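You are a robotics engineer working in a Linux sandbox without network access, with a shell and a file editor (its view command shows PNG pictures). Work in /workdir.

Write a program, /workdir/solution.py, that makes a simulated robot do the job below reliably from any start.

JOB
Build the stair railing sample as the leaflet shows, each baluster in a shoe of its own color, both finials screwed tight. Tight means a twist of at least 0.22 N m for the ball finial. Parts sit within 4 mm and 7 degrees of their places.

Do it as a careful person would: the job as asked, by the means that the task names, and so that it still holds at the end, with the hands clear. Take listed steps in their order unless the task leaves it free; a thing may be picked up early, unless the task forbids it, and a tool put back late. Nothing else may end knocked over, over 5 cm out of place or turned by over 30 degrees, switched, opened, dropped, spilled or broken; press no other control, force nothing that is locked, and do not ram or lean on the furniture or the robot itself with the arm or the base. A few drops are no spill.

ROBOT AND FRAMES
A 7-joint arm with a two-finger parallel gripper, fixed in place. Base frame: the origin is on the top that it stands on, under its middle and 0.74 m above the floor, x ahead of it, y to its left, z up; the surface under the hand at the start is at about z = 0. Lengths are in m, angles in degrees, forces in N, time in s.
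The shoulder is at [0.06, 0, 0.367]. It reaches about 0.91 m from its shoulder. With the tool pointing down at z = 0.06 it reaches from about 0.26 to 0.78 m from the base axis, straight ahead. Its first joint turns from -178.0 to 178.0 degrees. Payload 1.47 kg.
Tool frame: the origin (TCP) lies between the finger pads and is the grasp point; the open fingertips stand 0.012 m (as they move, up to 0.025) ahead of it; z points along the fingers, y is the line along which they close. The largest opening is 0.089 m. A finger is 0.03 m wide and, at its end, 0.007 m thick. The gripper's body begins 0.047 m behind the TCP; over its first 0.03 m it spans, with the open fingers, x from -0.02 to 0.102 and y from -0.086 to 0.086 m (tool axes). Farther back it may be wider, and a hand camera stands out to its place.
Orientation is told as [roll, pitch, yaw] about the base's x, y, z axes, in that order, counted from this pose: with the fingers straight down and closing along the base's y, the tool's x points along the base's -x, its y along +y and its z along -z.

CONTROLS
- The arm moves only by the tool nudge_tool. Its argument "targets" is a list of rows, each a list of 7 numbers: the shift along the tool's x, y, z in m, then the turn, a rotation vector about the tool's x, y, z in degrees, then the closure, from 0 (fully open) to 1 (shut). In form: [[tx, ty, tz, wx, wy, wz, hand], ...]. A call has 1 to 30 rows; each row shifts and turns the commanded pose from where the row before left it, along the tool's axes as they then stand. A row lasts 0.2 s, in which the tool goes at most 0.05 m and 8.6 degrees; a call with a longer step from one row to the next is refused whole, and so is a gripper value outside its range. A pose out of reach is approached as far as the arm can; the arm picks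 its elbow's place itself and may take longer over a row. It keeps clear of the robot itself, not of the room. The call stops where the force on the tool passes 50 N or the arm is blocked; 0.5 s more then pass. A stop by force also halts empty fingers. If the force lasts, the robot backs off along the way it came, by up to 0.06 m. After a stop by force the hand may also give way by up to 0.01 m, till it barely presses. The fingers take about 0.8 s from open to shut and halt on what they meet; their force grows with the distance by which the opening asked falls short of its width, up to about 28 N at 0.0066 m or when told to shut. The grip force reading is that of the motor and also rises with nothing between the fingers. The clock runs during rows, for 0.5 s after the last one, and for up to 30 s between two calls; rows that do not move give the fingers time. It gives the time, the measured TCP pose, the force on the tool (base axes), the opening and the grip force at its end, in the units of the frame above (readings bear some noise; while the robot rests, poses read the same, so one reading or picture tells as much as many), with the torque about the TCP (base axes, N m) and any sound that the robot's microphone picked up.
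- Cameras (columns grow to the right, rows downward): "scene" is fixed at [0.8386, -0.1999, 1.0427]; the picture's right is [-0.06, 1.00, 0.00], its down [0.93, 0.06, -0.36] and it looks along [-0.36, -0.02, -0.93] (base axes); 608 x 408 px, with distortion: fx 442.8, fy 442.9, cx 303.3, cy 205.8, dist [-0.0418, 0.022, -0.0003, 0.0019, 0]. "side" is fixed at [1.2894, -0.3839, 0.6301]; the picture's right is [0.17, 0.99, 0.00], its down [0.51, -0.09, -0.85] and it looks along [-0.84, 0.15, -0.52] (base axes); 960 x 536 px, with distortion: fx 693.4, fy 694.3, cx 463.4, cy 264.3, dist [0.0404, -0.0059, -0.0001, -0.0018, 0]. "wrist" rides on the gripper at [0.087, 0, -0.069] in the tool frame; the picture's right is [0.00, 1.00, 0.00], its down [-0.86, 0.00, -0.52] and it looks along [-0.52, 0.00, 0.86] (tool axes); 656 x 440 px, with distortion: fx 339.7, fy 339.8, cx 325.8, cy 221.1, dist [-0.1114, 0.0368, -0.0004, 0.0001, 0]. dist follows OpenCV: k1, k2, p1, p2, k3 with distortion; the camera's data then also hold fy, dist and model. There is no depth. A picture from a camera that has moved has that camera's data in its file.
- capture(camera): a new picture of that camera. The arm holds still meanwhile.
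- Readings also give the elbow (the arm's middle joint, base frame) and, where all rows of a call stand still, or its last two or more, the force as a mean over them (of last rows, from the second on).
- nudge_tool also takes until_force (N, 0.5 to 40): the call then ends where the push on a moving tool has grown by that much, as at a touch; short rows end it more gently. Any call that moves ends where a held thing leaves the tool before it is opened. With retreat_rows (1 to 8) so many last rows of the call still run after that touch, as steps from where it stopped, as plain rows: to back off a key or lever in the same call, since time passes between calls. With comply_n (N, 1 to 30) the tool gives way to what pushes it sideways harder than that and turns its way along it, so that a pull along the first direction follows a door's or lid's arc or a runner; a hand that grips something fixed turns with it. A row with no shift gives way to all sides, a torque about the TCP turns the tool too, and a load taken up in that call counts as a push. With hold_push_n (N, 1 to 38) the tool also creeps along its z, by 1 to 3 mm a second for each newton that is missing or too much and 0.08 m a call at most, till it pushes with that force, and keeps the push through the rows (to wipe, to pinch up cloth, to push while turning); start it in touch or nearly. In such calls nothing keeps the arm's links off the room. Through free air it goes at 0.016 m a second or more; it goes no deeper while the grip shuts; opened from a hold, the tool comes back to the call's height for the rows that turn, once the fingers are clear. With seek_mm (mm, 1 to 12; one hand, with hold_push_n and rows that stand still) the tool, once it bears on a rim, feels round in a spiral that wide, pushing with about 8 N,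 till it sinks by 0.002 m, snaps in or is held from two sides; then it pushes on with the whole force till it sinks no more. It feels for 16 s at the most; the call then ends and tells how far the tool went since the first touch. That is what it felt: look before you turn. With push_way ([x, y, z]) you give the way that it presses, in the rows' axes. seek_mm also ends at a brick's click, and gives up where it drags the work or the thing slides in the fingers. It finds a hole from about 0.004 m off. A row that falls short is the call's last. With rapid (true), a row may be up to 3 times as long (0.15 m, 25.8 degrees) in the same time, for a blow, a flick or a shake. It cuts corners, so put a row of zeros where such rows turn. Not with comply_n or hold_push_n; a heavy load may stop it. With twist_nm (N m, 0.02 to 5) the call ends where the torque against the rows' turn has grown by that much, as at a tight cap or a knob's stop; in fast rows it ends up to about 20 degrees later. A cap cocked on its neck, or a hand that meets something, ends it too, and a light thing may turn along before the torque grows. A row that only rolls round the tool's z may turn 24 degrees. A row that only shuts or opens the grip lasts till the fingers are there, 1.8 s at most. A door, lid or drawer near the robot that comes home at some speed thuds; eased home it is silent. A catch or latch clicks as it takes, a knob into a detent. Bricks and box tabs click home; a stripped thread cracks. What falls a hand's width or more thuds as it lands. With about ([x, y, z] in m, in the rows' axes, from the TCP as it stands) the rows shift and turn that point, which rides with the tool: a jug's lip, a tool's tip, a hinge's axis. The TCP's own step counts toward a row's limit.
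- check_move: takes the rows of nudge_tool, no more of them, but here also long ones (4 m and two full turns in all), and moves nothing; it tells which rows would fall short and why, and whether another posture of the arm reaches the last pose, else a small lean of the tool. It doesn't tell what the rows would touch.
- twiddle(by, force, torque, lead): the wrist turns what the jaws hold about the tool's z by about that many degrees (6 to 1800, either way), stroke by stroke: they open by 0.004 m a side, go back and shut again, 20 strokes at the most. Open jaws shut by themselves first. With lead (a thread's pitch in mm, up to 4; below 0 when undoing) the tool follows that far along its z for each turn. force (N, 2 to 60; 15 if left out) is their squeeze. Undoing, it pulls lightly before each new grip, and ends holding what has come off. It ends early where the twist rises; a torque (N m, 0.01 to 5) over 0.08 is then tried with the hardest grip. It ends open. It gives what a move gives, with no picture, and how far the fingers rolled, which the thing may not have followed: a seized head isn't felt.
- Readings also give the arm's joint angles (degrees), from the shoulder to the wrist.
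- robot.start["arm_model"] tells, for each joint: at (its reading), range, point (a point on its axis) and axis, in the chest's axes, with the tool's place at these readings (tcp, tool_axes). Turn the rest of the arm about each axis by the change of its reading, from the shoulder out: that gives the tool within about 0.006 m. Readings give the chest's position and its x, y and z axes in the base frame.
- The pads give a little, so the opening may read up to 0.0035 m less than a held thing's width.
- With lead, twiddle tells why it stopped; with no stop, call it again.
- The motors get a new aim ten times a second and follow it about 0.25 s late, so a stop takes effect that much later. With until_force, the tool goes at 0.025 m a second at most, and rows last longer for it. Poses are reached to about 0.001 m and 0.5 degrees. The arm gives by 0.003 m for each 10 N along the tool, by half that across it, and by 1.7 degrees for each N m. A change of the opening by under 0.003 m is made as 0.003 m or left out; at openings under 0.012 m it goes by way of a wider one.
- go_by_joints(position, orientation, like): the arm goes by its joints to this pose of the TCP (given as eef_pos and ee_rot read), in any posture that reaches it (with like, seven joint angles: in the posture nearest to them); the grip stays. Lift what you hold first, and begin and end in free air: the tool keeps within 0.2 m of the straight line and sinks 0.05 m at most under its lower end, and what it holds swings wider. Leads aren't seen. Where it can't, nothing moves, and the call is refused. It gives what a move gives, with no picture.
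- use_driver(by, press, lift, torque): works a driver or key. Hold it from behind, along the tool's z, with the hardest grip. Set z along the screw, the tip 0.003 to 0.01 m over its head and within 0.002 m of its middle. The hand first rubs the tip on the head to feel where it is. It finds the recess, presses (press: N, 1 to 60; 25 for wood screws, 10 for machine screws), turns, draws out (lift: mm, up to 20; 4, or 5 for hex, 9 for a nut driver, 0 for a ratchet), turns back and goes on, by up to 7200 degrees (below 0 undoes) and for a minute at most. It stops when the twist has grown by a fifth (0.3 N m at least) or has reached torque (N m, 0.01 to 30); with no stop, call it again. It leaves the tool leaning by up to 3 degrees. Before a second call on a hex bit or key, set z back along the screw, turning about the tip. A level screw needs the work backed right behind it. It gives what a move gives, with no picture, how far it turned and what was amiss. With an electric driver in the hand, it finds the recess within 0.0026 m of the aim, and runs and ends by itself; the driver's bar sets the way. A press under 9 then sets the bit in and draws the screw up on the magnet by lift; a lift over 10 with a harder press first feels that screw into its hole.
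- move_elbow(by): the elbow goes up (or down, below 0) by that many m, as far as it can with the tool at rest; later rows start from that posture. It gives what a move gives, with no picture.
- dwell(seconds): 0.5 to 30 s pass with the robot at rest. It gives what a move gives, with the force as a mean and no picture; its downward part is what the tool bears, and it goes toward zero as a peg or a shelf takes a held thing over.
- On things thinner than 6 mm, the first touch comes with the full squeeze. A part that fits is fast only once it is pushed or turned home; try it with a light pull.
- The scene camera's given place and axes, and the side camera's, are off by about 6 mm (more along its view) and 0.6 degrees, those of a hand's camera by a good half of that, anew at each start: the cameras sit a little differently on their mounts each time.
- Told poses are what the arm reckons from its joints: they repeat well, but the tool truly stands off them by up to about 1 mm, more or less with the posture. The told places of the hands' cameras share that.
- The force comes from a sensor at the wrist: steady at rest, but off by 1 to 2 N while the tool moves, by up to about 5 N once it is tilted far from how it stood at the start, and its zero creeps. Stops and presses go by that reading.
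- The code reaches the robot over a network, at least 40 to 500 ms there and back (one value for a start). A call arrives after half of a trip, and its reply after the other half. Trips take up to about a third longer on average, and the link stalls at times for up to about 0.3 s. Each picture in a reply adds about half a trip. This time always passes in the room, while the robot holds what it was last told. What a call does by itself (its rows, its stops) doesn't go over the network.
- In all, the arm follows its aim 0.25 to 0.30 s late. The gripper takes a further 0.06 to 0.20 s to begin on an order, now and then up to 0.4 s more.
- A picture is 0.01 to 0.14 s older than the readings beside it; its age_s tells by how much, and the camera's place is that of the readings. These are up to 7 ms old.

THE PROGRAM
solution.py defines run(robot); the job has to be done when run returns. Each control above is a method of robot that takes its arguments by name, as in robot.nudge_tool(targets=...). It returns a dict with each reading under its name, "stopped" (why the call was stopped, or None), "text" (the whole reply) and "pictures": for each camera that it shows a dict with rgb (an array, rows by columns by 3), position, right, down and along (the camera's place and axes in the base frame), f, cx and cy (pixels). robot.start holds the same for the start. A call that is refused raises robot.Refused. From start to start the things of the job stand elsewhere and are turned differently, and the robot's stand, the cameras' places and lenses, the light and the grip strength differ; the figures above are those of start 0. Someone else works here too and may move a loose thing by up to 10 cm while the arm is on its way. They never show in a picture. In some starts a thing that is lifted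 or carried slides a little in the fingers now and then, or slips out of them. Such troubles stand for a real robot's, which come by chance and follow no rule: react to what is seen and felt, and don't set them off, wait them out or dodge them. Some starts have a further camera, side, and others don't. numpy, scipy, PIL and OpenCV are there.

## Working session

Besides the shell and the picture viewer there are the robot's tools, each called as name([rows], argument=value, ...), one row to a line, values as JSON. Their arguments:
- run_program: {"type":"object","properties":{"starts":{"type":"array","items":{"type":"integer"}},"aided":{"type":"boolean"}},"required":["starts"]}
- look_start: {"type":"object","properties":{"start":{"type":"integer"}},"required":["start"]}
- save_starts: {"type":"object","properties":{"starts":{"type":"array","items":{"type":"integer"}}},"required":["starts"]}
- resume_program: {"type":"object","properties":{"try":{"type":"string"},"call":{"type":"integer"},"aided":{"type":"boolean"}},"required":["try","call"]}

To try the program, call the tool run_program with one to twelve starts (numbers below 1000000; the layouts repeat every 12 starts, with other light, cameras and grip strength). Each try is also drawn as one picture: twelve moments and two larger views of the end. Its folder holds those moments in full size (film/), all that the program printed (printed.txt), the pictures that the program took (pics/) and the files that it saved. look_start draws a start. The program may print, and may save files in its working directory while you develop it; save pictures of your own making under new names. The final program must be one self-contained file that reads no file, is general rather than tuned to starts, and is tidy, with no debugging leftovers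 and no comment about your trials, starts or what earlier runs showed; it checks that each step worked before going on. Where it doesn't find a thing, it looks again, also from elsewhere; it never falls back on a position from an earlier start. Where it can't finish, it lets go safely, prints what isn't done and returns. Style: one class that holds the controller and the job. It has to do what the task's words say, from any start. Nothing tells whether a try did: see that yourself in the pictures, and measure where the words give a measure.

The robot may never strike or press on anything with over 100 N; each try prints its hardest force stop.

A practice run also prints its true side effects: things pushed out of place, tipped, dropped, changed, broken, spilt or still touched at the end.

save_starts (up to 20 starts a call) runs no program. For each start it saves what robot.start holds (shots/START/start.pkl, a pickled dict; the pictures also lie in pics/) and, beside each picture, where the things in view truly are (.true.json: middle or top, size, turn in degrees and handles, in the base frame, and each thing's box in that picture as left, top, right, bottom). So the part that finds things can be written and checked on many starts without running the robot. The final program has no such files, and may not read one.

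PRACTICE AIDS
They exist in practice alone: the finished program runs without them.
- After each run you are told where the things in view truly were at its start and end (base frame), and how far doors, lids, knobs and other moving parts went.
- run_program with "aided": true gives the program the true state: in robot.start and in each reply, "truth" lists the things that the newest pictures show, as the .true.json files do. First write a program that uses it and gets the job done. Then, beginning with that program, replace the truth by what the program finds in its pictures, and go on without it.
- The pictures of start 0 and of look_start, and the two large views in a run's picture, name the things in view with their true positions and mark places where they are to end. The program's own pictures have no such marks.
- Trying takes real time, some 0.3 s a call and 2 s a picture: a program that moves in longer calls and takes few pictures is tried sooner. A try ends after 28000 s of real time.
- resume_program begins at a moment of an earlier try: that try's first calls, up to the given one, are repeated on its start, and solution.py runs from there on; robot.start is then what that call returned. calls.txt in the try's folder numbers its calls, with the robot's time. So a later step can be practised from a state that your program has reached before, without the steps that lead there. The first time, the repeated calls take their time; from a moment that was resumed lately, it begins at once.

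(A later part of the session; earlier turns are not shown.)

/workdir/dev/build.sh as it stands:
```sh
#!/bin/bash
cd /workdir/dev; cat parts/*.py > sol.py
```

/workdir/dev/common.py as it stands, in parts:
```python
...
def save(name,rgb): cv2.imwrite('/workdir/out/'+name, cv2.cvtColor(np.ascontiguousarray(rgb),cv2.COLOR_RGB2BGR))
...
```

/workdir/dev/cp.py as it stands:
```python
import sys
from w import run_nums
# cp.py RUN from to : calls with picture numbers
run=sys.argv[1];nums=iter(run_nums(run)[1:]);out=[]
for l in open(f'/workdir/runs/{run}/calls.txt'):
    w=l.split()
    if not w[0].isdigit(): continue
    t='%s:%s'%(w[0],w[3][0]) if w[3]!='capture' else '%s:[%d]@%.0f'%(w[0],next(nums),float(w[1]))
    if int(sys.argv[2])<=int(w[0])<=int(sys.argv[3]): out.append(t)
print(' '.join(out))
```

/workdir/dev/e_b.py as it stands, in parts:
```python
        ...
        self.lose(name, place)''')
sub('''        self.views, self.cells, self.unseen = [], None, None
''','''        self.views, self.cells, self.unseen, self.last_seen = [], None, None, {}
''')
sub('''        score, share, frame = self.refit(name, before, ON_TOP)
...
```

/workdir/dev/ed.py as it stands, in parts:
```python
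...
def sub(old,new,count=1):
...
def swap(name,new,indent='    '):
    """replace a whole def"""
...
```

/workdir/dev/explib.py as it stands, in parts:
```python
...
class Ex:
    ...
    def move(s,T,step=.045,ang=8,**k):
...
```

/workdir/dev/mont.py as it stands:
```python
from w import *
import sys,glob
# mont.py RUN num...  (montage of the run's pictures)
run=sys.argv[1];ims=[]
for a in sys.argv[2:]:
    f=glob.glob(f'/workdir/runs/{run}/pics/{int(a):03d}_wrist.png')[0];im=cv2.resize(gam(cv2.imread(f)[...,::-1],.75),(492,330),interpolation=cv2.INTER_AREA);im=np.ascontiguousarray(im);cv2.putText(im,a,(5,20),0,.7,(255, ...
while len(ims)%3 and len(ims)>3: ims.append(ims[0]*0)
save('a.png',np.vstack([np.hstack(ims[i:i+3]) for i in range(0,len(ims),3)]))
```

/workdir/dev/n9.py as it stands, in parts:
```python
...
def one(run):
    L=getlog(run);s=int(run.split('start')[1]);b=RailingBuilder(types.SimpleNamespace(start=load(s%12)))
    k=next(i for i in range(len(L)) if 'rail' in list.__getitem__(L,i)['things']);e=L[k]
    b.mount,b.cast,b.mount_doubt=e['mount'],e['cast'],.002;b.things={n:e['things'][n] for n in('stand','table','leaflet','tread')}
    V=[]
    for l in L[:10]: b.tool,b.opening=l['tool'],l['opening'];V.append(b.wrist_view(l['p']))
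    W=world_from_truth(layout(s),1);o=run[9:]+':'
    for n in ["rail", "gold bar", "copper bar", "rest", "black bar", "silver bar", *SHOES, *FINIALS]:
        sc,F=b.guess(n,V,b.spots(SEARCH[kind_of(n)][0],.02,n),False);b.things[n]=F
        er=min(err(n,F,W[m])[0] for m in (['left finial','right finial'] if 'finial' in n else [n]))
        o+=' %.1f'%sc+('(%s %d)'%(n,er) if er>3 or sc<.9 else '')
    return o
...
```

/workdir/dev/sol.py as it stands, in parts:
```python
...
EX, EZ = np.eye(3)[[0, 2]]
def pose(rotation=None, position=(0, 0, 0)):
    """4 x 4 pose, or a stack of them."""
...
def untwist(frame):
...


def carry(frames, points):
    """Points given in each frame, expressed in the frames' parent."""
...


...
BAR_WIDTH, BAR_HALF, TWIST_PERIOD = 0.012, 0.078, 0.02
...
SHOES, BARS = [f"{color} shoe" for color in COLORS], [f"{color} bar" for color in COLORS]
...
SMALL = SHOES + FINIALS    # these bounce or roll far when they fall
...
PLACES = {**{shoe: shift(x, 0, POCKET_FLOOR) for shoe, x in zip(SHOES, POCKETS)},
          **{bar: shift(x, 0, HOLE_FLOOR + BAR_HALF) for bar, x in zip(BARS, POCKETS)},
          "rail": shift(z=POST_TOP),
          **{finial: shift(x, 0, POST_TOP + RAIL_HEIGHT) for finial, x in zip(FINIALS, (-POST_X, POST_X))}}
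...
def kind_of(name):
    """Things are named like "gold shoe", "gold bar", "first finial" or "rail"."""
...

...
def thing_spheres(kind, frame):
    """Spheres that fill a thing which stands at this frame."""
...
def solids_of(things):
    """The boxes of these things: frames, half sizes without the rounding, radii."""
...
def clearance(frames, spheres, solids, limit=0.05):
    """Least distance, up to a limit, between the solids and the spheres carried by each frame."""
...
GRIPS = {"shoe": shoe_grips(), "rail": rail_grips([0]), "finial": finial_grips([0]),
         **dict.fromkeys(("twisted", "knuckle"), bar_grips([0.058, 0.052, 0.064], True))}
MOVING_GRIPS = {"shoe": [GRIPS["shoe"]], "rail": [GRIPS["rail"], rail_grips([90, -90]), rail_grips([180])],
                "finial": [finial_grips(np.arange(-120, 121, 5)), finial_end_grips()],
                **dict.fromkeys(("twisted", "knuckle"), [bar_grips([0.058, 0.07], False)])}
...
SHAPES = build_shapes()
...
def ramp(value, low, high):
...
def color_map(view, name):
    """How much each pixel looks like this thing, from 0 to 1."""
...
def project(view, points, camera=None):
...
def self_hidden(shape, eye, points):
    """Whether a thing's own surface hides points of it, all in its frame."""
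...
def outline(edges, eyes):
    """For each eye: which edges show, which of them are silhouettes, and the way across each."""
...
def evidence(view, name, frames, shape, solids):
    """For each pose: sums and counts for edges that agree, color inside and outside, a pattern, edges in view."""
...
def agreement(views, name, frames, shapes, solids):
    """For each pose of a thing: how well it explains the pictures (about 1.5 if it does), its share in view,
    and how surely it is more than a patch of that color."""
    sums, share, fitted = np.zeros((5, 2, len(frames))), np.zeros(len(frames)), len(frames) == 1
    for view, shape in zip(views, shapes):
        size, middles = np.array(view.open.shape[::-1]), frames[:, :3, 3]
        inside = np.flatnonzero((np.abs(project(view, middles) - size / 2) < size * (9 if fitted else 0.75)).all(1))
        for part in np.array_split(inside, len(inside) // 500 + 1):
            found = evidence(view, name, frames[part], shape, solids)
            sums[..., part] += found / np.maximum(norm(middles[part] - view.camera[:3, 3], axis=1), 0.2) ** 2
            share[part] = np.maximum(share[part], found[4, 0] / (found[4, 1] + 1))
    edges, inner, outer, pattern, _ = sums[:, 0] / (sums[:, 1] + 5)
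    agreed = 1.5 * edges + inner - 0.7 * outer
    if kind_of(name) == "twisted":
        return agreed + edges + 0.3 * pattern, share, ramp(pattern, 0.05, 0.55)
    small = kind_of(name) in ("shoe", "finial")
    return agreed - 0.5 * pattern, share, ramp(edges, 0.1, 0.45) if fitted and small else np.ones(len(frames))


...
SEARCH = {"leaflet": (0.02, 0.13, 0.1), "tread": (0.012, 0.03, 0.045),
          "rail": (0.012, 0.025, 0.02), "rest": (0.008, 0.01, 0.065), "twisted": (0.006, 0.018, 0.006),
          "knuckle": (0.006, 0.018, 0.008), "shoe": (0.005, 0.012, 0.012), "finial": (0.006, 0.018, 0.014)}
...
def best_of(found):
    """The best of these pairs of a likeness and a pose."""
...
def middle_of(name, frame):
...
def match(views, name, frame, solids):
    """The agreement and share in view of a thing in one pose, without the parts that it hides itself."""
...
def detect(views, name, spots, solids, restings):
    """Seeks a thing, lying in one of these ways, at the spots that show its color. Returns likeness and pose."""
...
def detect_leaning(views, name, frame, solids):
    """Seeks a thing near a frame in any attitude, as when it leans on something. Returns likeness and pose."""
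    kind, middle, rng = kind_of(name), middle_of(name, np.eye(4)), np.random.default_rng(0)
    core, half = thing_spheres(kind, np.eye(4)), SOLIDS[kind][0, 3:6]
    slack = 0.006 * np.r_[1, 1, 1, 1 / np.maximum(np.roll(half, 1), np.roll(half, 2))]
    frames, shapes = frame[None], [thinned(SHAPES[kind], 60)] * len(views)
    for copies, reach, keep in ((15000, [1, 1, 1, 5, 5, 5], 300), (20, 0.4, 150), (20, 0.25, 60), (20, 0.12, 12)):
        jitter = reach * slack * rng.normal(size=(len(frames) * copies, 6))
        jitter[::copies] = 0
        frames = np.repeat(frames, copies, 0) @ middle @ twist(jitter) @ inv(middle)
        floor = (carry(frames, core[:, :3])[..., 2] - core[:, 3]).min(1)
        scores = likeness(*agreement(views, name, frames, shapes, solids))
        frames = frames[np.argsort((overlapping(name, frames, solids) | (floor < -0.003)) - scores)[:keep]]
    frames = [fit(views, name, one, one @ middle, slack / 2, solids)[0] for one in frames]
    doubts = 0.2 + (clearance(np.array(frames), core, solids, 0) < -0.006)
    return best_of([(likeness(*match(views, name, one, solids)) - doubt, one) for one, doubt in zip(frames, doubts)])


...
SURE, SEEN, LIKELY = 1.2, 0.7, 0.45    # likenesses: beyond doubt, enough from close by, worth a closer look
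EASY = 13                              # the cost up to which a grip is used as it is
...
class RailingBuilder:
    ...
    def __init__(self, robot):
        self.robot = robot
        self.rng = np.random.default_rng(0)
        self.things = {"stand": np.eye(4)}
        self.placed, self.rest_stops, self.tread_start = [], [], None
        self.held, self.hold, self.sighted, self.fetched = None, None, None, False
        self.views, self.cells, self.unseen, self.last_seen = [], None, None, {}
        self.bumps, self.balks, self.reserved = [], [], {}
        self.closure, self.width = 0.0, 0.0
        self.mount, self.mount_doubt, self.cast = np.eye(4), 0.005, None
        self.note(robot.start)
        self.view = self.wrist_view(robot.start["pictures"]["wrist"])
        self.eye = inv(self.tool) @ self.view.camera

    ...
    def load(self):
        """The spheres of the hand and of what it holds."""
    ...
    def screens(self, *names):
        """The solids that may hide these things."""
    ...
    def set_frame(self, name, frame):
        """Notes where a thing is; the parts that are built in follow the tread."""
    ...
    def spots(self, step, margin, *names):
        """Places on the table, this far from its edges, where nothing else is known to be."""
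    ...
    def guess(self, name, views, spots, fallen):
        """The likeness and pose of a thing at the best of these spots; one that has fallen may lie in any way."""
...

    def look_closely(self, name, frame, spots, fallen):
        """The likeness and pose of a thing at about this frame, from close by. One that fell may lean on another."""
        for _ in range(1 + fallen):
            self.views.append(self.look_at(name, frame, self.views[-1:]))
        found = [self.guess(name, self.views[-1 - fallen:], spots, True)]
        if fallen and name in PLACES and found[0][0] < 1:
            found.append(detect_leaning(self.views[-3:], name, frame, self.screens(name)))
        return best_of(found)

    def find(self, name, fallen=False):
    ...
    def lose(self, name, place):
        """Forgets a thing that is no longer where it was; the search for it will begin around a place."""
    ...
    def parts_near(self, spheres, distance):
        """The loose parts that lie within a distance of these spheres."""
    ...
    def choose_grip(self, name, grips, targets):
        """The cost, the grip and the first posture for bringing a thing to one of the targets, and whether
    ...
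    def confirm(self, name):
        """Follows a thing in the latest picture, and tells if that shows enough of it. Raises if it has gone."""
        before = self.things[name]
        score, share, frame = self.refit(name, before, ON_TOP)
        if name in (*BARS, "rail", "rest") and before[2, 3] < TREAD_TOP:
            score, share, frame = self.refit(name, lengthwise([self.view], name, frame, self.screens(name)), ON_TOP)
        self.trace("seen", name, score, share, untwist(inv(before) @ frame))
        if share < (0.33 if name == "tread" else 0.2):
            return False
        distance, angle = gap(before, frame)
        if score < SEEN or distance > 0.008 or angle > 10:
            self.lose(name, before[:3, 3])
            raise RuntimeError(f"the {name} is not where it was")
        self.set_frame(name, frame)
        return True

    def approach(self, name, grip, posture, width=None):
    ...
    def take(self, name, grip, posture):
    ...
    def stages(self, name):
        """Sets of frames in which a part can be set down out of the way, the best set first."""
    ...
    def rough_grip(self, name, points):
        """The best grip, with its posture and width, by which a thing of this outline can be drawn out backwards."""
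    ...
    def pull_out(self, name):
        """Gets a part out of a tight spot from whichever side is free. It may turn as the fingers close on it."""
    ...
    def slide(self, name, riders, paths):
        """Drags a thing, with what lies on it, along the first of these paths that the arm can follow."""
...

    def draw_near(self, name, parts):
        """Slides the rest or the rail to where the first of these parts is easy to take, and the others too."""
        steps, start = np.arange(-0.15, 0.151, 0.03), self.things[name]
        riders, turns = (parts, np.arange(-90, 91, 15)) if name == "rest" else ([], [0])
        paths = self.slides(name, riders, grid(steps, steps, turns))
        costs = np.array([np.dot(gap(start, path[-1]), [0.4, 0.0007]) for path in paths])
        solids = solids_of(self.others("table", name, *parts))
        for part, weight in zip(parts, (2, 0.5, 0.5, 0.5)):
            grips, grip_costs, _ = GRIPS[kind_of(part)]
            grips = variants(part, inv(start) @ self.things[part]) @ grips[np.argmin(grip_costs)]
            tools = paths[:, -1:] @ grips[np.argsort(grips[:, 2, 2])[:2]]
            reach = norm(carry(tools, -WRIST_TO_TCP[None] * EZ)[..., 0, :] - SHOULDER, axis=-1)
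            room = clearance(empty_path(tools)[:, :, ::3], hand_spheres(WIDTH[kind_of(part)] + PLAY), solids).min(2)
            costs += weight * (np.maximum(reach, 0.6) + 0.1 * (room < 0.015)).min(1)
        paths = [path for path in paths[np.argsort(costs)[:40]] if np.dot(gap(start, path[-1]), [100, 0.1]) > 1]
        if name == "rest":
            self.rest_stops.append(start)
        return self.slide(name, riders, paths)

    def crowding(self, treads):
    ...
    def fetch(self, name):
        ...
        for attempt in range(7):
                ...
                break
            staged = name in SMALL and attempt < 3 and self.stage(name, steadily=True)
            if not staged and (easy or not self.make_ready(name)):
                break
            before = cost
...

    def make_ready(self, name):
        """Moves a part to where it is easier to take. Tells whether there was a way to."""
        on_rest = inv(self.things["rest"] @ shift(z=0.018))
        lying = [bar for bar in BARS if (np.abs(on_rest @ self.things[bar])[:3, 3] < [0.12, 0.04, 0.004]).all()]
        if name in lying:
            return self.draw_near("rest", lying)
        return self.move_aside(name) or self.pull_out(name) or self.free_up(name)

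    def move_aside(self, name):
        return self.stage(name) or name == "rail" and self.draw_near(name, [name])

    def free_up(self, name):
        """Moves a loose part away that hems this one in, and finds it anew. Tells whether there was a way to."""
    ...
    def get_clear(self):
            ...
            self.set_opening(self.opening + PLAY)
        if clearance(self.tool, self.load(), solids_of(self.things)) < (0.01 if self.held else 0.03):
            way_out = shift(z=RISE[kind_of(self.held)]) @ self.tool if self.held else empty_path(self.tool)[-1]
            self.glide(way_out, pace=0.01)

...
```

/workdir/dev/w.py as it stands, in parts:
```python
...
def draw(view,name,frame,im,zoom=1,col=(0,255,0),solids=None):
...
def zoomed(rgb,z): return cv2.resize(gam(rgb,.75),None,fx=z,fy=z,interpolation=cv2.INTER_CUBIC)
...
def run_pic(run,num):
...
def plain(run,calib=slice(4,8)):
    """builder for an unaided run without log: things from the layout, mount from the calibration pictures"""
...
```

View /workdir/out/a.png

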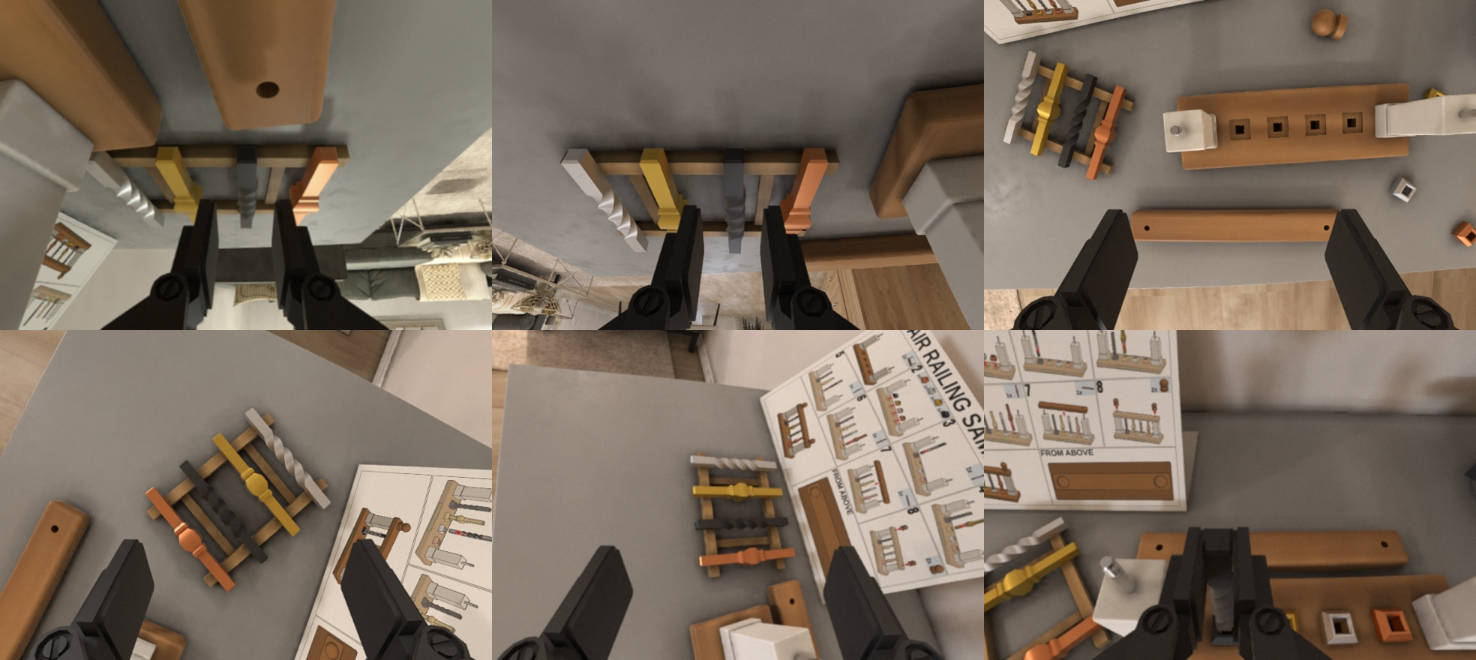

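```bash
cd /workdir/runs; for n in "black bar" "silver bar" "gold bar" "black shoe" "silver shoe" "rest" "rail" "first finial" "second finial" tread; do echo "$n: $(cat 0[34]*/log.txt | grep "seen $n" | sed -E "s/.*seen $n //" | awk '$2>0.2{print $1}' | sort -n | head -14 | tr '\n' ' ')"; done; cd ../dev; python3 cp.py 046_start103 40 1038 | sed -E 's/[0-9]+:n/n/g; s/[0-9]+:g/g/g; s/[0-9]+:c/c/g; s/([ngc]) ([ngc])/\1\2/g; s/([ngc]) ([ngc])/\1\2/g; s/@[0-9]+//g'
```

```text
black bar: 0.78 0.90 1.01 1.04 1.05 1.14 1.17 1.25 1.26 1.38 1.44 1.48 1.50 1.53 
silver bar: 1.89 1.90 1.92 1.95 1.95 2.00 2.04 2.07 2.07 2.07 2.09 2.11 2.12 2.12 
gold bar: 1.43 1.47 1.47 1.47 1.48 1.50 1.51 1.63 1.64 1.68 1.70 1.71 1.73 1.74 
black shoe: -0.03 1.16 1.18 1.35 1.38 1.42 1.43 1.46 1.46 1.51 1.51 1.52 1.57 1.57 
silver shoe: 1.24 1.27 1.28 1.31 1.32 1.33 1.33 1.35 1.36 1.36 1.36 1.38 1.39 1.39 
rest: 1.08 1.23 1.24 1.29 1.31 1.52 1.54 1.59 1.62 1.62 1.64 1.67 1.72 1.72 
rail: 0.04 0.35 0.44 0.46 0.60 0.71 1.33 1.37 1.37 1.40 1.41 1.43 1.60 1.61 
first finial: -0.02 0.01 0.04 1.39 1.43 1.44 1.47 1.47 1.49 1.50 1.51 1.51 1.51 1.51 
second finial: 0.35 1.14 1.38 1.40 1.40 1.43 1.43 1.44 1.44 1.45 1.45 1.46 1.47 1.47 
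tread: 0.49 0.82 1.01 1.05 1.06 1.09 1.11 1.11 1.12 1.13 1.14 1.16 1.16 1.16 
40:[50] ngggnn 47:[59] nnnnnnnngn 58:[72] ggn 62:[77] gn 65:[80] gn 68:[84] gn 71:[87] ggn 75:[92] gn 78:[96] gn 81:[99] nggnn 87:[106] nnnnnn 94:[114] n 96:[116] nnnnnnnngngncnnn 113:[135] nnn 117:[140] nnn 121:[144] nnnnnn 128:[152] ngggnn 135:[159] nnnn 140:[165] n 142:[167] nnnnnc 149:[175] nnn 153:[179] nnn 157:[183] nnnnnnnn 166:[193] nggnn 172:[199] nnnnnn 179:[207] n 181:[209] ngngngngncnn 194:[223] nnn 198:[227] nnn 202:[232] nnnnnnnn 211:[241] nggggggnn 221:[252] nnnnnn 228:[259] n 230:[262] nngnnncnnn 241:[273] nn 244:[277] nnn 248:[281] nnnnnnngnn 259:[292] nnnn 264:[298] n 266:[300] nnngngnc 275:[309] n 277:[312] nnn 281:[316] nnnnnnnnn 291:[326] nggnn 297:[333] nnnnnnnnnngn 310:[347] gn 313:[350] gnn 317:[354] nnnnnnnnnnggn 331:[369] ggn 335:[373] gggn 340:[379] gggnn 346:[385] nnnnnnnngn 357:[397] ggn 361:[401] ggn 365:[405] gnn 369:[410] nnnnnnnnngggn 383:[424] gggnn 389:[430] nnnnnggn 398:[440] gn 401:[443] ggn 405:[447] ggn 409:[451] gn 412:[454] gggn 417:[460] ggn 421:[464] ggn 425:[468] ggn 429:[472] ggn 433:[476] gn 436:[479] gggn 441:[485] ggn 445:[489] gn 448:[492] gggn 453:[497] gn 456:[500] gggnn 462:[507] nnnnnnnnnnggn 476:[521] nggggnn 484:[530] nnnnnn 491:[537] n 493:[539] nnngnnngngnc 506:[552] nnn 510:[556] nnn 514:[560] nnnnnnnn 523:[570] ngggnn 530:[577] nnnnnnnnggn 542:[589] nggggnn 550:[598] nnnnnn 557:[605] n 559:[607] nngngngnngnncnnn 576:[625] nnn 580:[629] nnn 584:[633] nnnnnnnn 593:[642] nggnn 599:[648] nnnnnnnnggggn 613:[663] nggggggnn 623:[673] nnnnn 629:[679] n 631:[681] nnngnnnngncnnn 646:[697] nnn 650:[701] nn 653:[704] nnnnnn 660:[711] ngggnn 667:[718] nnnnnn 674:[725] n 676:[727] nnngnnnngnc 688:[740] nnn 692:[744] nn 695:[747] nnnn 700:[752] ngggnn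 707:[759] nnnnnn 714:[766] n 716:[768] nngngngngngncnnn 733:[786] n 735:[788] nnn 739:[792] nnnnnnnnn 749:[802] gn 752:[805] nggnn 758:[811] nnnnnnnnngggn 772:[826] nggggnn 780:[834] nnnnnn 787:[841] n 789:[843] nngngngngngngngngngncnnn 814:[869] nnnnggnn 823:[878] nnnnnn 830:[885] n 832:[887] nnnngnngnnngngngngnnnngncnn 860:[916] nnnnnn 867:t 868:t 869:t nn 872:[930] ggn 876:[934] ngggnn 883:[941] nnnn 888:[946] n 890:[948] nnngnnnngggn 903:[961] gn 906:[964] ggggn 912:[970] ggn 916:[974] ngnn 921:[980] nnnnnn 928:[987] n 930:[989] nngngngngncn 943:[1002] nnnngggnn 953:[1012] nnnnnn 960:[1019] n 962:[1021] nngnngnngngngngngnc 982:[1042] nnnngggnn 992:[1052] nnnn 997:[1057] n 999:[1059] nngngnnnnnnngnnncnnn 1020:[1080] nnnnnn 1027:t 1028:t 1029:t nn 1032:[1093] gn 1035:[1096] gn 1038:[1099]
```

```bash
cd /workdir/dev; python3 mont.py 046_start103 59 80 106 333 347 369 397 424 430 500 521 589
```

```text
(no output)
```

View /workdir/out/a.png

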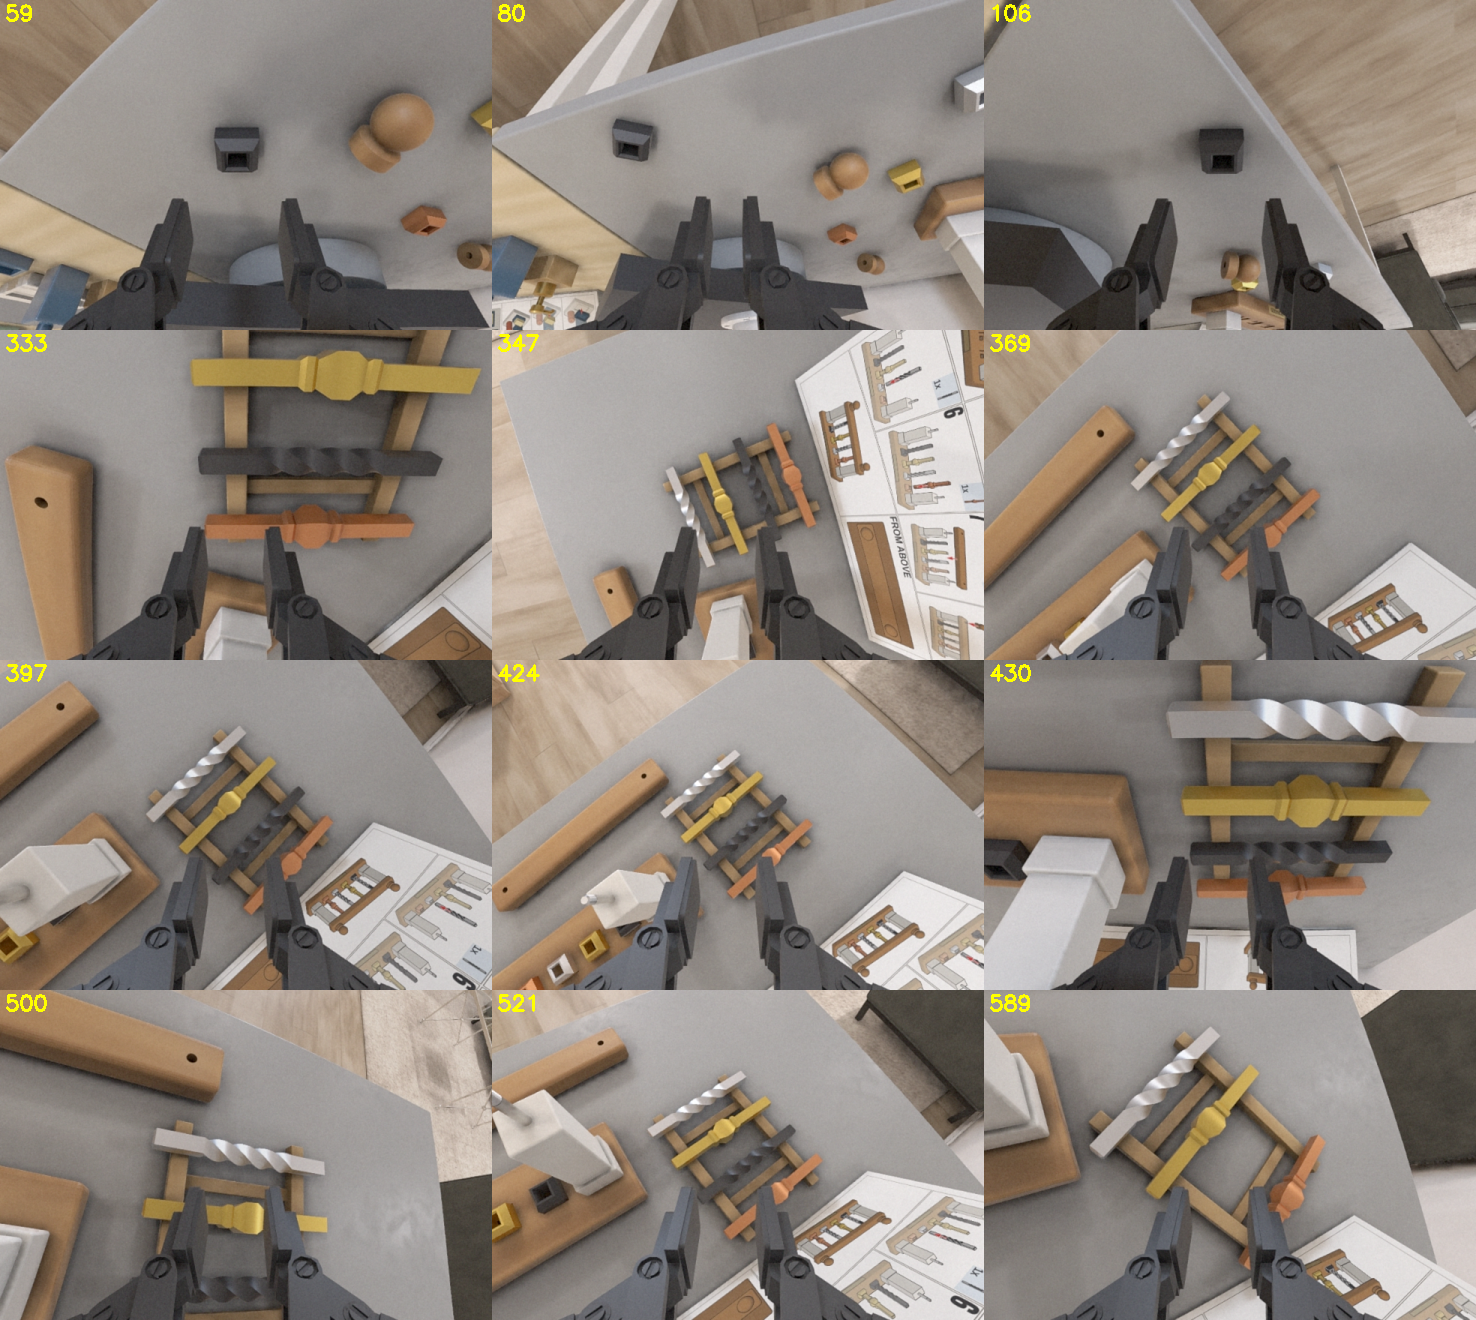

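```bash
cd /workdir/dev; cat > q5.py <<'E'
from w import *
run='046_start103';b=plain(run,slice(5,9))
b.placed=list(SHOES);b.set_frame('tread',b.things['tread'])
def refind(names,nums,fallen=False):
    for n in names: b.things.pop(n,None)
    V=[b.vw(k,.04) for k in nums];o=''
    for n in names:
        sc,F=b.guess(n,V,b.spots(SEARCH[kind_of(n)][0],.02,n),fallen);b.things[n]=F;o+=' %s %.2f %s'%(n,sc,F[:2,3])
    print(nums,o)
for k in (347,369,397,424,521):
    refind(['gold bar','copper bar','rest','black bar','silver bar'],[k])
    n='black bar';b.choose_grip(n,GRIPS['twisted'],b.things['tread']@PLACES[n])
E
OMP_NUM_THREADS=1 python3 q5.py; cat ed.py
```

```text
calibrated [ 0.006 -0.002 -0.01  -0.003  0.005  0.003] 1.541
[347]  gold bar 1.59 [ 0.578 -0.494] copper bar 1.37 [ 0.511 -0.575] rest 1.25 [ 0.56  -0.516] black bar 1.35 [ 0.545 -0.535] silver bar 0.79 [ 0.611 -0.454]
grip black bar 11.518 20.0
[369]  gold bar 1.89 [ 0.634 -0.427] copper bar 1.14 [ 0.567 -0.506] rest 1.18 [ 0.619 -0.445] black bar 1.77 [ 0.6   -0.467] silver bar 2.41 [ 0.669 -0.388]
[397]  gold bar 1.82 [ 0.576 -0.495] copper bar 1.20 [ 0.509 -0.574] rest 1.31 [ 0.558 -0.516] black bar 1.33 [ 0.611 -0.456] silver bar 0.30 [ 0.603 -0.431]
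[424]  gold bar 1.41 [ 0.634 -0.427] copper bar 1.32 [ 0.566 -0.505] rest 1.37 [ 0.616 -0.448] black bar 1.73 [ 0.6   -0.466] silver bar 2.20 [ 0.669 -0.388]
[521]  gold bar 1.60 [ 0.578 -0.494] copper bar 1.36 [ 0.51  -0.573] rest 1.35 [ 0.559 -0.515] black bar 1.37 [ 0.543 -0.534] silver bar 2.05 [ 0.612 -0.455]
grip black bar 11.122 20.0
import glob
def sub(old,new,count=1):
    hits=[p for p in glob.glob('/workdir/dev/parts/*.py') if old in open(p).read()]
    assert len(hits)==1,(len(hits),old[:70])
    s=open(hits[0]).read();assert count==0 or s.count(old)==count,(s.count(old),old[:70]);open(hits[0],'w').write(s.replace(old,new))
def swap(name,new,indent='    '):
    """replace a whole def"""
    import re
    hits=[p for p in glob.glob('/workdir/dev/parts/*.py') if '\n'+indent+'def '+name+'(' in open(p).read()]
    assert len(hits)==1,(hits,name)
    s=open(hits[0]).read();i=s.index('\n'+indent+'def '+name+'(')+1
    m=re.search(r'\n+(?= {0,%d}[^ \n])'%len(indent),s[i:]);j=i+m.start() if m else len(s.rstrip('\n'))
    open(hits[0],'w').write(s[:i]+new.strip('\n')+s[j:] if new else s[:i].rstrip('\n')+s[j:])
```

```bash
cd /workdir/dev; cat > e_d.py <<'E'
from ed import *
sub('''    and how surely it is more than a patch of that color."""''','''    and how surely it is neither a mere patch of that color nor a like part of another color."""''')
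sub('''    agreed = 1.5 * edges + inner - 0.7 * outer
    if kind_of(name) == "twisted":
        return agreed + edges + 0.3 * pattern, share, ramp(pattern, 0.05, 0.55)
    small = kind_of(name) in ("shoe", "finial")
    return agreed - 0.5 * pattern, share, ramp(edges, 0.1, 0.45) if fitted and small else np.ones(len(frames))
''','''    agreed, distinct = 1.5 * edges + inner - 0.7 * outer, np.ones(len(frames))
    if name in (*SHOES, *BARS):
        distinct = ramp(inner, 0.05, 0.25) if "silver" in name else ramp(inner, 0.15, 0.45)
    if kind_of(name) == "twisted":
        return agreed + edges + 0.3 * pattern, share, distinct * ramp(pattern, 0.05, 0.55)
    return agreed - 0.5 * pattern, share, distinct * (ramp(edges, 0.1, 0.45) if fitted and name in SMALL else 1)
''')
sub('''        if fallen and name in PLACES and found[0][0] < 1:
            found.append(detect_leaning(self.views[-3:], name, frame, self.screens(name)))
        return best_of(found)
''','''        score, level = found[0]
        if fallen and name in PLACES and (score < 1 or name in BARS and not self.lies_across_rest(level)):
            start = level if score > SEEN else frame
            found.append(detect_leaning(self.views[-3:], name, start, self.screens(name)))
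        return best_of(found)
''')
sub('''    def look_closely(self''','''    def lies_across_rest(self, frame):
        """Whether a baluster in this frame lies level on both battens of the rest."""
        if "rest" not in self.things:
            return False
        x, y, z = carry(inv(self.things["rest"]) @ frame, np.outer([-BAR_HALF, BAR_HALF], EZ)).T
        return np.abs(x).max() < 0.12 and min(y.max(), -y.min()) > 0.055 and np.abs(z - 0.018).max() < 0.004

    def look_closely(self''')
sub('''    doubts = 0.2 + (clearance(np.array(frames), core, solids, 0) < -0.006)''','''    doubts = (0.05 if name in BARS else 0.2) + (clearance(np.array(frames), core, solids, 0) < -0.006)''')
swap('make_ready','''
    def make_ready(self, name):
        """Moves a part to where it is easier to take. Tells whether there was a way to."""
        riders = [part for part in self.parts_near(thing_spheres("rest", self.things["rest"]), 0.005)
                  if part in BARS and (np.abs(inv(self.things["rest"]) @ self.things[part])[:2, 3] < [0.12, 0.07]).all()]
        riders.sort(key=BARS.index)
        if name in riders and self.lies_across_rest(self.things[name]) and self.draw_near("rest", riders):
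            return True
        return (self.move_aside(name) or self.pull_out(name) or self.free_up(name)
                or name in riders and self.draw_near("rest", riders))
''')
sub('''        if name == "rest":
            self.rest_stops.append(start)
        return self.slide(name, riders, paths)
''','''        paths.sort(key=lambda path: max(self.cost_after(path[-1] @ inv(start), [*parts, name]), EASY - 1))
        if name == "rest":
            self.rest_stops.append(start)
        return self.slide(name, riders, paths)
''')
sub('''    def draw_near(self''','''    def cost_after(self, move, names):
        """The cost of building the first of these things in, once all of them have made a move."""
        name, things = names[0], self.things
        self.things = {**things, **{one: move @ things[one] for one in names}}
        cost = self.choose_grip(name, GRIPS[kind_of(name)], things["tread"] @ PLACES[name])[0]
        self.things = things
        return cost

    def draw_near(self''')
sub('''        """Follows a thing in the latest picture, and tells if that shows enough of it. Raises if it has gone."""
''','''        """Follows a thing in the latest picture, and tells if that shows enough of it.

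        Raises if it seems to have gone, unless a search has since found it at the very place where it seemed so.
        """
''')
sub('''        if score < SEEN or distance > 0.008 or angle > 10:
            self.lose(name, before[:3, 3])
            raise RuntimeError(f"the {name} is not where it was")
        self.set_frame(name, frame)
        return True
''','''        if score > SEEN and distance < 0.008 and angle < 10:
            self.set_frame(name, frame)
            return True
        middle = middle_of(name, before)[:3, 3]
        if norm(middle - self.missed_at.pop(name, np.inf)) < 0.003:
            return False
        self.missed_at[name] = middle
        self.lose(name, middle)
        raise RuntimeError(f"the {name} is not where it was")
''')
sub('''        self.views, self.cells, self.unseen, self.last_seen = [], None, None, {}
''','''        self.views, self.cells, self.unseen = [], None, None
        self.last_seen, self.missed_at = {}, {}
''')
sub('''        if clearance(self.tool, self.load(), solids_of(self.things)) < (0.01 if self.held else 0.03):
''','''        room = clearance(self.tool, self.load(), solids_of(self.things))
        if room < 0.01 or not self.held and (room < 0.03 or self.tool[2, 3] < 0.07):
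''')
E
python3 e_d.py; sh build.sh; grep -n "^SMALL" sol.py; grep -n "def clearance" -A22 sol.py; OMP_NUM_THREADS=1 python3 q5.py
```

```text
186:SMALL = SHOES + FINIALS    # these bounce or roll far when they fall
295:def clearance(frames, spheres, solids, limit=0.05):
296-    """Least distance, up to a limit, between the solids and the spheres carried by each frame."""
297-    flat = frames.reshape(-1, 4, 4)
298-    middle = (spheres[:, :3].min(0) + spheres[:, :3].max(0)) / 2
299-    extent = (norm(spheres[:, :3] - middle, axis=1) + spheres[:, 3]).max()
300-    middles, points = carry(flat, middle[None])[:, 0], carry(flat, spheres[:, :3])
301-    least = np.full(len(flat), limit)
302-    for box in zip(*solids):
303-        near = (box_distance(middles, *box) - extent < least) & (least > -0.01)
304-        if near.any():
305-            least[near] = np.minimum(least[near], (box_distance(points[near], *box) - spheres[:, 3]).min(1))
306-    return least.reshape(frames.shape[:-2])
307-
308-
309-def arm_clearance(links, things, load):
310-    """Least distance of the arm from the things, from itself, and from the hand with its load."""
311-    room = {name: frame for name, frame in things.items() if name != "stand"}
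312-    pole = [part[-1:] for part in solids_of({"stand": things["stand"]})]
313-    spheres = [ARM[ARM[:, 0] == link, 1:] for link in range(6)]
314-    spheres.append(load[(load[:, 3] > 0.0055) | (load[:, 3] == 0)] * [-1, -1, 1, 1])
315-    least = np.inf
316-    for link in range(1, 6):
317-        for solids in (solids_of(room), pole) if link < 3 else (solids_of(things),):
calibrated [ 0.006 -0.002 -0.01  -0.003  0.005  0.003] 1.541
[347]  gold bar 1.59 [ 0.578 -0.494] copper bar 1.37 [ 0.512 -0.575] rest 1.25 [ 0.56  -0.516] black bar 1.35 [ 0.545 -0.535] silver bar 0.85 [ 0.612 -0.455]
grip black bar 11.518 20.0
[369]  gold bar 1.88 [ 0.634 -0.427] copper bar 1.14 [ 0.567 -0.506] rest 1.18 [ 0.619 -0.445] black bar 1.76 [ 0.6   -0.467] silver bar 2.42 [ 0.669 -0.388]
[397]  gold bar 1.82 [ 0.576 -0.495] copper bar 1.21 [ 0.509 -0.574] rest 1.29 [ 0.558 -0.516] black bar 1.17 [ 0.601 -0.464] silver bar 2.12 [ 0.611 -0.456]
[424]  gold bar 1.41 [ 0.634 -0.427] copper bar 1.33 [ 0.566 -0.505] rest 1.37 [ 0.616 -0.448] black bar 1.74 [ 0.6   -0.466] silver bar 2.20 [ 0.669 -0.388]
[521]  gold bar 1.60 [ 0.578 -0.494] copper bar 1.35 [ 0.51  -0.573] rest 1.33 [ 0.559 -0.515] black bar 1.38 [ 0.543 -0.534] silver bar 2.05 [ 0.612 -0.455]
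grip black bar 11.118 20.0
```

```bash
cd /workdir/dev; cat > q6.py <<'E'
from w import *
run='046_start103';b=plain(run,slice(5,9))
b.placed=list(SHOES);b.set_frame('tread',b.things['tread'])
def parts(v,n,F,S):
    shape=SHAPES[kind_of(n)];eye=carry(inv(F),v.camera[None,:3,3])[0];ed=shape.edges[outline(shape.edges,eye)[0]]
    sh=SimpleNamespace(edges=ed[~self_hidden(shape,eye,ed[:,0])],faces=shape.faces[~self_hidden(shape,eye,shape.faces[:,0])])
    ev=evidence(v,n,F[None],sh,S)[...,0];return ev[:,0]/(ev[:,1]+1),match([v],n,F,S)
ims=[]
for k in (397,521):
    for n in (*BARS,'rest'): b.things.pop(n,None)
    V=[b.vw(k,.04)]
    for n in ['gold bar','copper bar','rest','black bar']:
        sc,F=b.guess(n,V,b.spots(SEARCH[kind_of(n)][0],.02,n),False);b.things[n]=F
    sp=b.spots(.006,.02,n);sp=sp[norm(sp[:,:2]-[.543,-.535],axis=1)<.01]
    sc,G=detect(V,n,sp,b.screens(n),[(pose(F[:3,:3],[0,0,.018]),20,0)])
    print(parts(V[0],n,F,b.screens(n)),parts(V[0],n,G,b.screens(n)))
    im=zoomed(run_pic(run,k)['rgb'],3);draw(V[0],n,F,im,3);c=(project(V[0],b.things['rest'][:3,3])*3).astype(int)
    cm=cv2.resize(np.uint8(255*np.dstack([color_map(V[0],n)]*3)),None,fx=3,fy=3)
    ims.append(np.hstack([x[c[1]-350:c[1]+350,c[0]-350:c[0]+350] for x in (im,cm)]))
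save('a.png',ims[0])
E
OMP_NUM_THREADS=1 python3 q6.py
```

```text
calibrated [ 0.006 -0.002 -0.01  -0.003  0.005  0.003] 1.541
(array([0.236, 0.559, 0.11 , 0.519, 0.996]), array([1.235, 0.996, 0.947])) (array([0.267, 0.958, 0.712, 0.703, 0.996]), array([1.346, 0.996, 1.   ]))
(array([0.262, 0.93 , 0.653, 0.813, 0.996]), array([1.38 , 0.996, 1.   ])) (array([0.258, 0.932, 0.653, 0.813, 0.996]), array([1.372, 0.996, 1.   ]))
```

View /workdir/out/a.png

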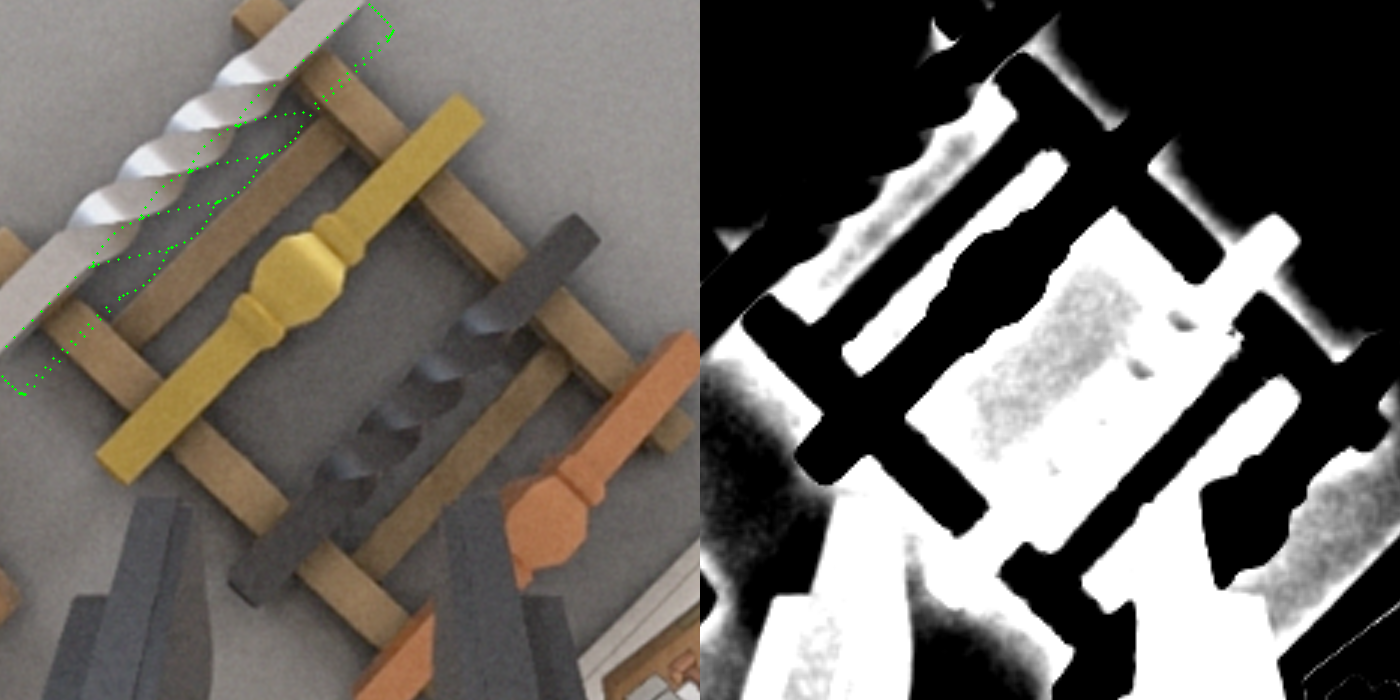

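```bash
cd /workdir/dev; cat > e_d.py <<'E'
from ed import *
sub('''        distinct = ramp(inner, 0.05, 0.25) if "silver" in name else ramp(inner, 0.15, 0.45)
''','''        distinct = ramp(inner / {"silver shoe": 0.2, "silver bar": 0.4, "black bar": 0.8}.get(name, 0.45), 0.5, 1)
''')
sub('"rest", "black bar", "silver bar", *SHOES','"rest", "silver bar", "black bar", *SHOES')
E
python3 e_d.py; sh build.sh; sed -i "s/'black bar','silver bar'\]/'silver bar','black bar']/" q5.py q2.py; sed -i 's/"black bar", "silver bar"/"silver bar", "black bar"/' n9.py
cat >> q5.py <<'E'
import time
b.trace=lambda *a:None
for k in (369,):
    refind(['gold bar','copper bar','rest','silver bar','black bar'],[k])
    def slide(name,riders,paths):
        for p in paths[:3]: print(riders,untwist(inv(p[0])@p[-1]),b.cost_after(p[-1]@inv(p[0]),[*riders,name]))
        return True
    b.slide=slide;t=time.time();b.make_ready('black bar');print(time.time()-t)
    t=time.time();b.draw_near('rail',['rail']);print(time.time()-t)
E
OMP_NUM_THREADS=1 python3 q5.py > o1.txt 2>&1 &
cat > q2.py <<'E'
from w import *
import time
run='046_start97';b=plain(run,slice(7,11))
b.placed=list(SHOES);b.things,F=pickle.load(open('q1.pkl','rb'))
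def refind(names,nums,fallen=False):
    for n in names: b.things.pop(n,None)
    V=[b.vw(k,.04) for k in nums]
    for n in names:
        sc,F=b.guess(n,V,b.spots(SEARCH[kind_of(n)][0],.02,n),fallen);b.things[n]=F
    print(n,round(sc,2),F[:3,3],F[:3,2],F[:3,0])
def grip():
    n='black bar';t=time.time();r=b.choose_grip(n,GRIPS['twisted'],b.things['tread']@PLACES[n]);print('  GRIP',r[0],time.time()-t)
for nums in ([583,587],[605,611],[627,630],[646,649]):
    print(nums)
    refind(['gold bar','copper bar','rest','silver bar','black bar'],nums)
    t=time.time();V=[b.vw(k,.04) for k in nums];sc,F=detect_leaning(V,'black bar',b.things['black bar'],b.screens('black bar'));print('  lean',sc,F[:3,3],F[:3,2],F[:3,0],time.time()-t)
    b.things['black bar']=F;grip();n='black bar'
    print('  stage',[round(b.choose_grip(n,MOVING_GRIPS['twisted'][0],T)[0],1) for T in b.stages(n)],'rough',b.rough_grip(n,carry(F,SHAPES['twisted'].edges[:,0]))[2])
E
OMP_NUM_THREADS=1 python3 q2.py; wait; cat o1.txt
```

```text
calibrated [-0.003 -0.002  0.002  0.004 -0.003 -0.   ] 1.49
[583, 587]
black bar 0.03 [ 0.649 -0.403  0.018] [ 0.541 -0.841  0.   ] [0.841 0.541 0.   ]
  lean 0.11834994727315758 [ 0.635 -0.41   0.008] [ 0.745 -0.665  0.053] [0.283 0.387 0.878] 12.014158248901367
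  GRIP inf 0.03159070014953613
  stage [inf, inf, inf] rough 0.054181644735869304
[605, 611]
black bar 0.72 [ 0.671 -0.357  0.018] [0.998 0.065 0.   ] [-0.065  0.998  0.   ]
  lean 1.7432088236777552 [ 0.671 -0.356  0.019] [ 0.988 -0.067 -0.14 ] [-0.114  0.293 -0.949] 12.228127479553223
  GRIP inf 0.13074111938476562
grip black bar 15.542 10.0
grip black bar 15.13 10.0
  stage [inf, np.float64(15.5), np.float64(15.1)] rough 0.016997912415976035
[627, 630]
black bar 1.02 [ 0.659 -0.379  0.018] [0.987 0.16  0.   ] [-0.16   0.987  0.   ]
  lean 1.5460187461577155 [ 0.659 -0.379  0.018] [ 0.972  0.19  -0.136] [ 0.193 -0.32   0.928] 11.180620431900024
grip black bar 16.402 35.0
  GRIP 16.4021960818159 0.26433563232421875
grip black bar 17.898 25.0
grip black bar 17.991 25.0
  stage [inf, np.float64(17.9), np.float64(18.0)] rough 0.016935951750816747
[646, 649]
black bar 1.29 [ 0.647 -0.404  0.018] [0.986 0.168 0.   ] [-0.168  0.986  0.   ]
  lean 1.521649355636787 [ 0.647 -0.404  0.022] [ 0.977  0.197 -0.077] [ 0.159 -0.923 -0.35 ] 10.887460708618164
grip black bar 18.848 25.0
  GRIP 18.848496923847627 0.24659967422485352
grip black bar 18.201 25.0
grip black bar 18.294 25.0
  stage [inf, np.float64(18.2), np.float64(18.3)] rough 0.0172644645882698
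calibrated [ 0.006 -0.002 -0.01  -0.003  0.005  0.003] 1.541
[347]  gold bar 1.59 [ 0.578 -0.494] copper bar 1.37 [ 0.511 -0.575] rest 1.25 [ 0.56  -0.516] silver bar 0.87 [ 0.612 -0.456] black bar 1.35 [ 0.545 -0.535]
grip black bar 11.518 20.0
[369]  gold bar 1.88 [ 0.634 -0.427] copper bar 1.14 [ 0.567 -0.506] rest 1.18 [ 0.619 -0.445] silver bar 2.42 [ 0.669 -0.388] black bar 1.77 [ 0.6   -0.467]
[397]  gold bar 1.82 [ 0.576 -0.495] copper bar 1.20 [ 0.509 -0.574] rest 1.29 [ 0.561 -0.513] silver bar 2.16 [ 0.611 -0.456] black bar 1.36 [ 0.542 -0.535]
grip black bar 10.974 20.0
[424]  gold bar 1.42 [ 0.634 -0.427] copper bar 1.32 [ 0.566 -0.505] rest 1.37 [ 0.616 -0.448] silver bar 2.20 [ 0.669 -0.388] black bar 1.73 [ 0.6   -0.466]
[521]  gold bar 1.60 [ 0.578 -0.494] copper bar 1.35 [ 0.51  -0.573] rest 1.33 [ 0.559 -0.515] silver bar 2.05 [ 0.612 -0.455] black bar 1.38 [ 0.543 -0.534]
grip black bar 11.119 20.0
[369]  gold bar 1.88 [ 0.634 -0.427] copper bar 1.14 [ 0.567 -0.506] rest 1.18 [ 0.619 -0.445] silver bar 2.42 [ 0.669 -0.388] black bar 1.77 [ 0.6   -0.467]
['black bar', 'gold bar', 'silver bar', 'copper bar'] [-0.09 -0.    0.    0.    0.    0.  ] 10.941093580987584
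['black bar', 'gold bar', 'silver bar', 'copper bar'] [-0.06  -0.     0.     0.     0.     0.262] 11.125577688039117
['black bar', 'gold bar', 'silver bar', 'copper bar'] [-0.03  -0.03   0.     0.     0.     0.262] 11.816840658940565
12.45395278930664
[] [ 0.03  0.    0.    0.    0.   -0.  ] 5.843584519977634
[] [-0.03 -0.    0.    0.    0.   -0.  ] 5.77554584991096
[] [ 0.    0.03  0.    0.    0.   -0.  ] 5.796383853186242
27.145180702209473
```

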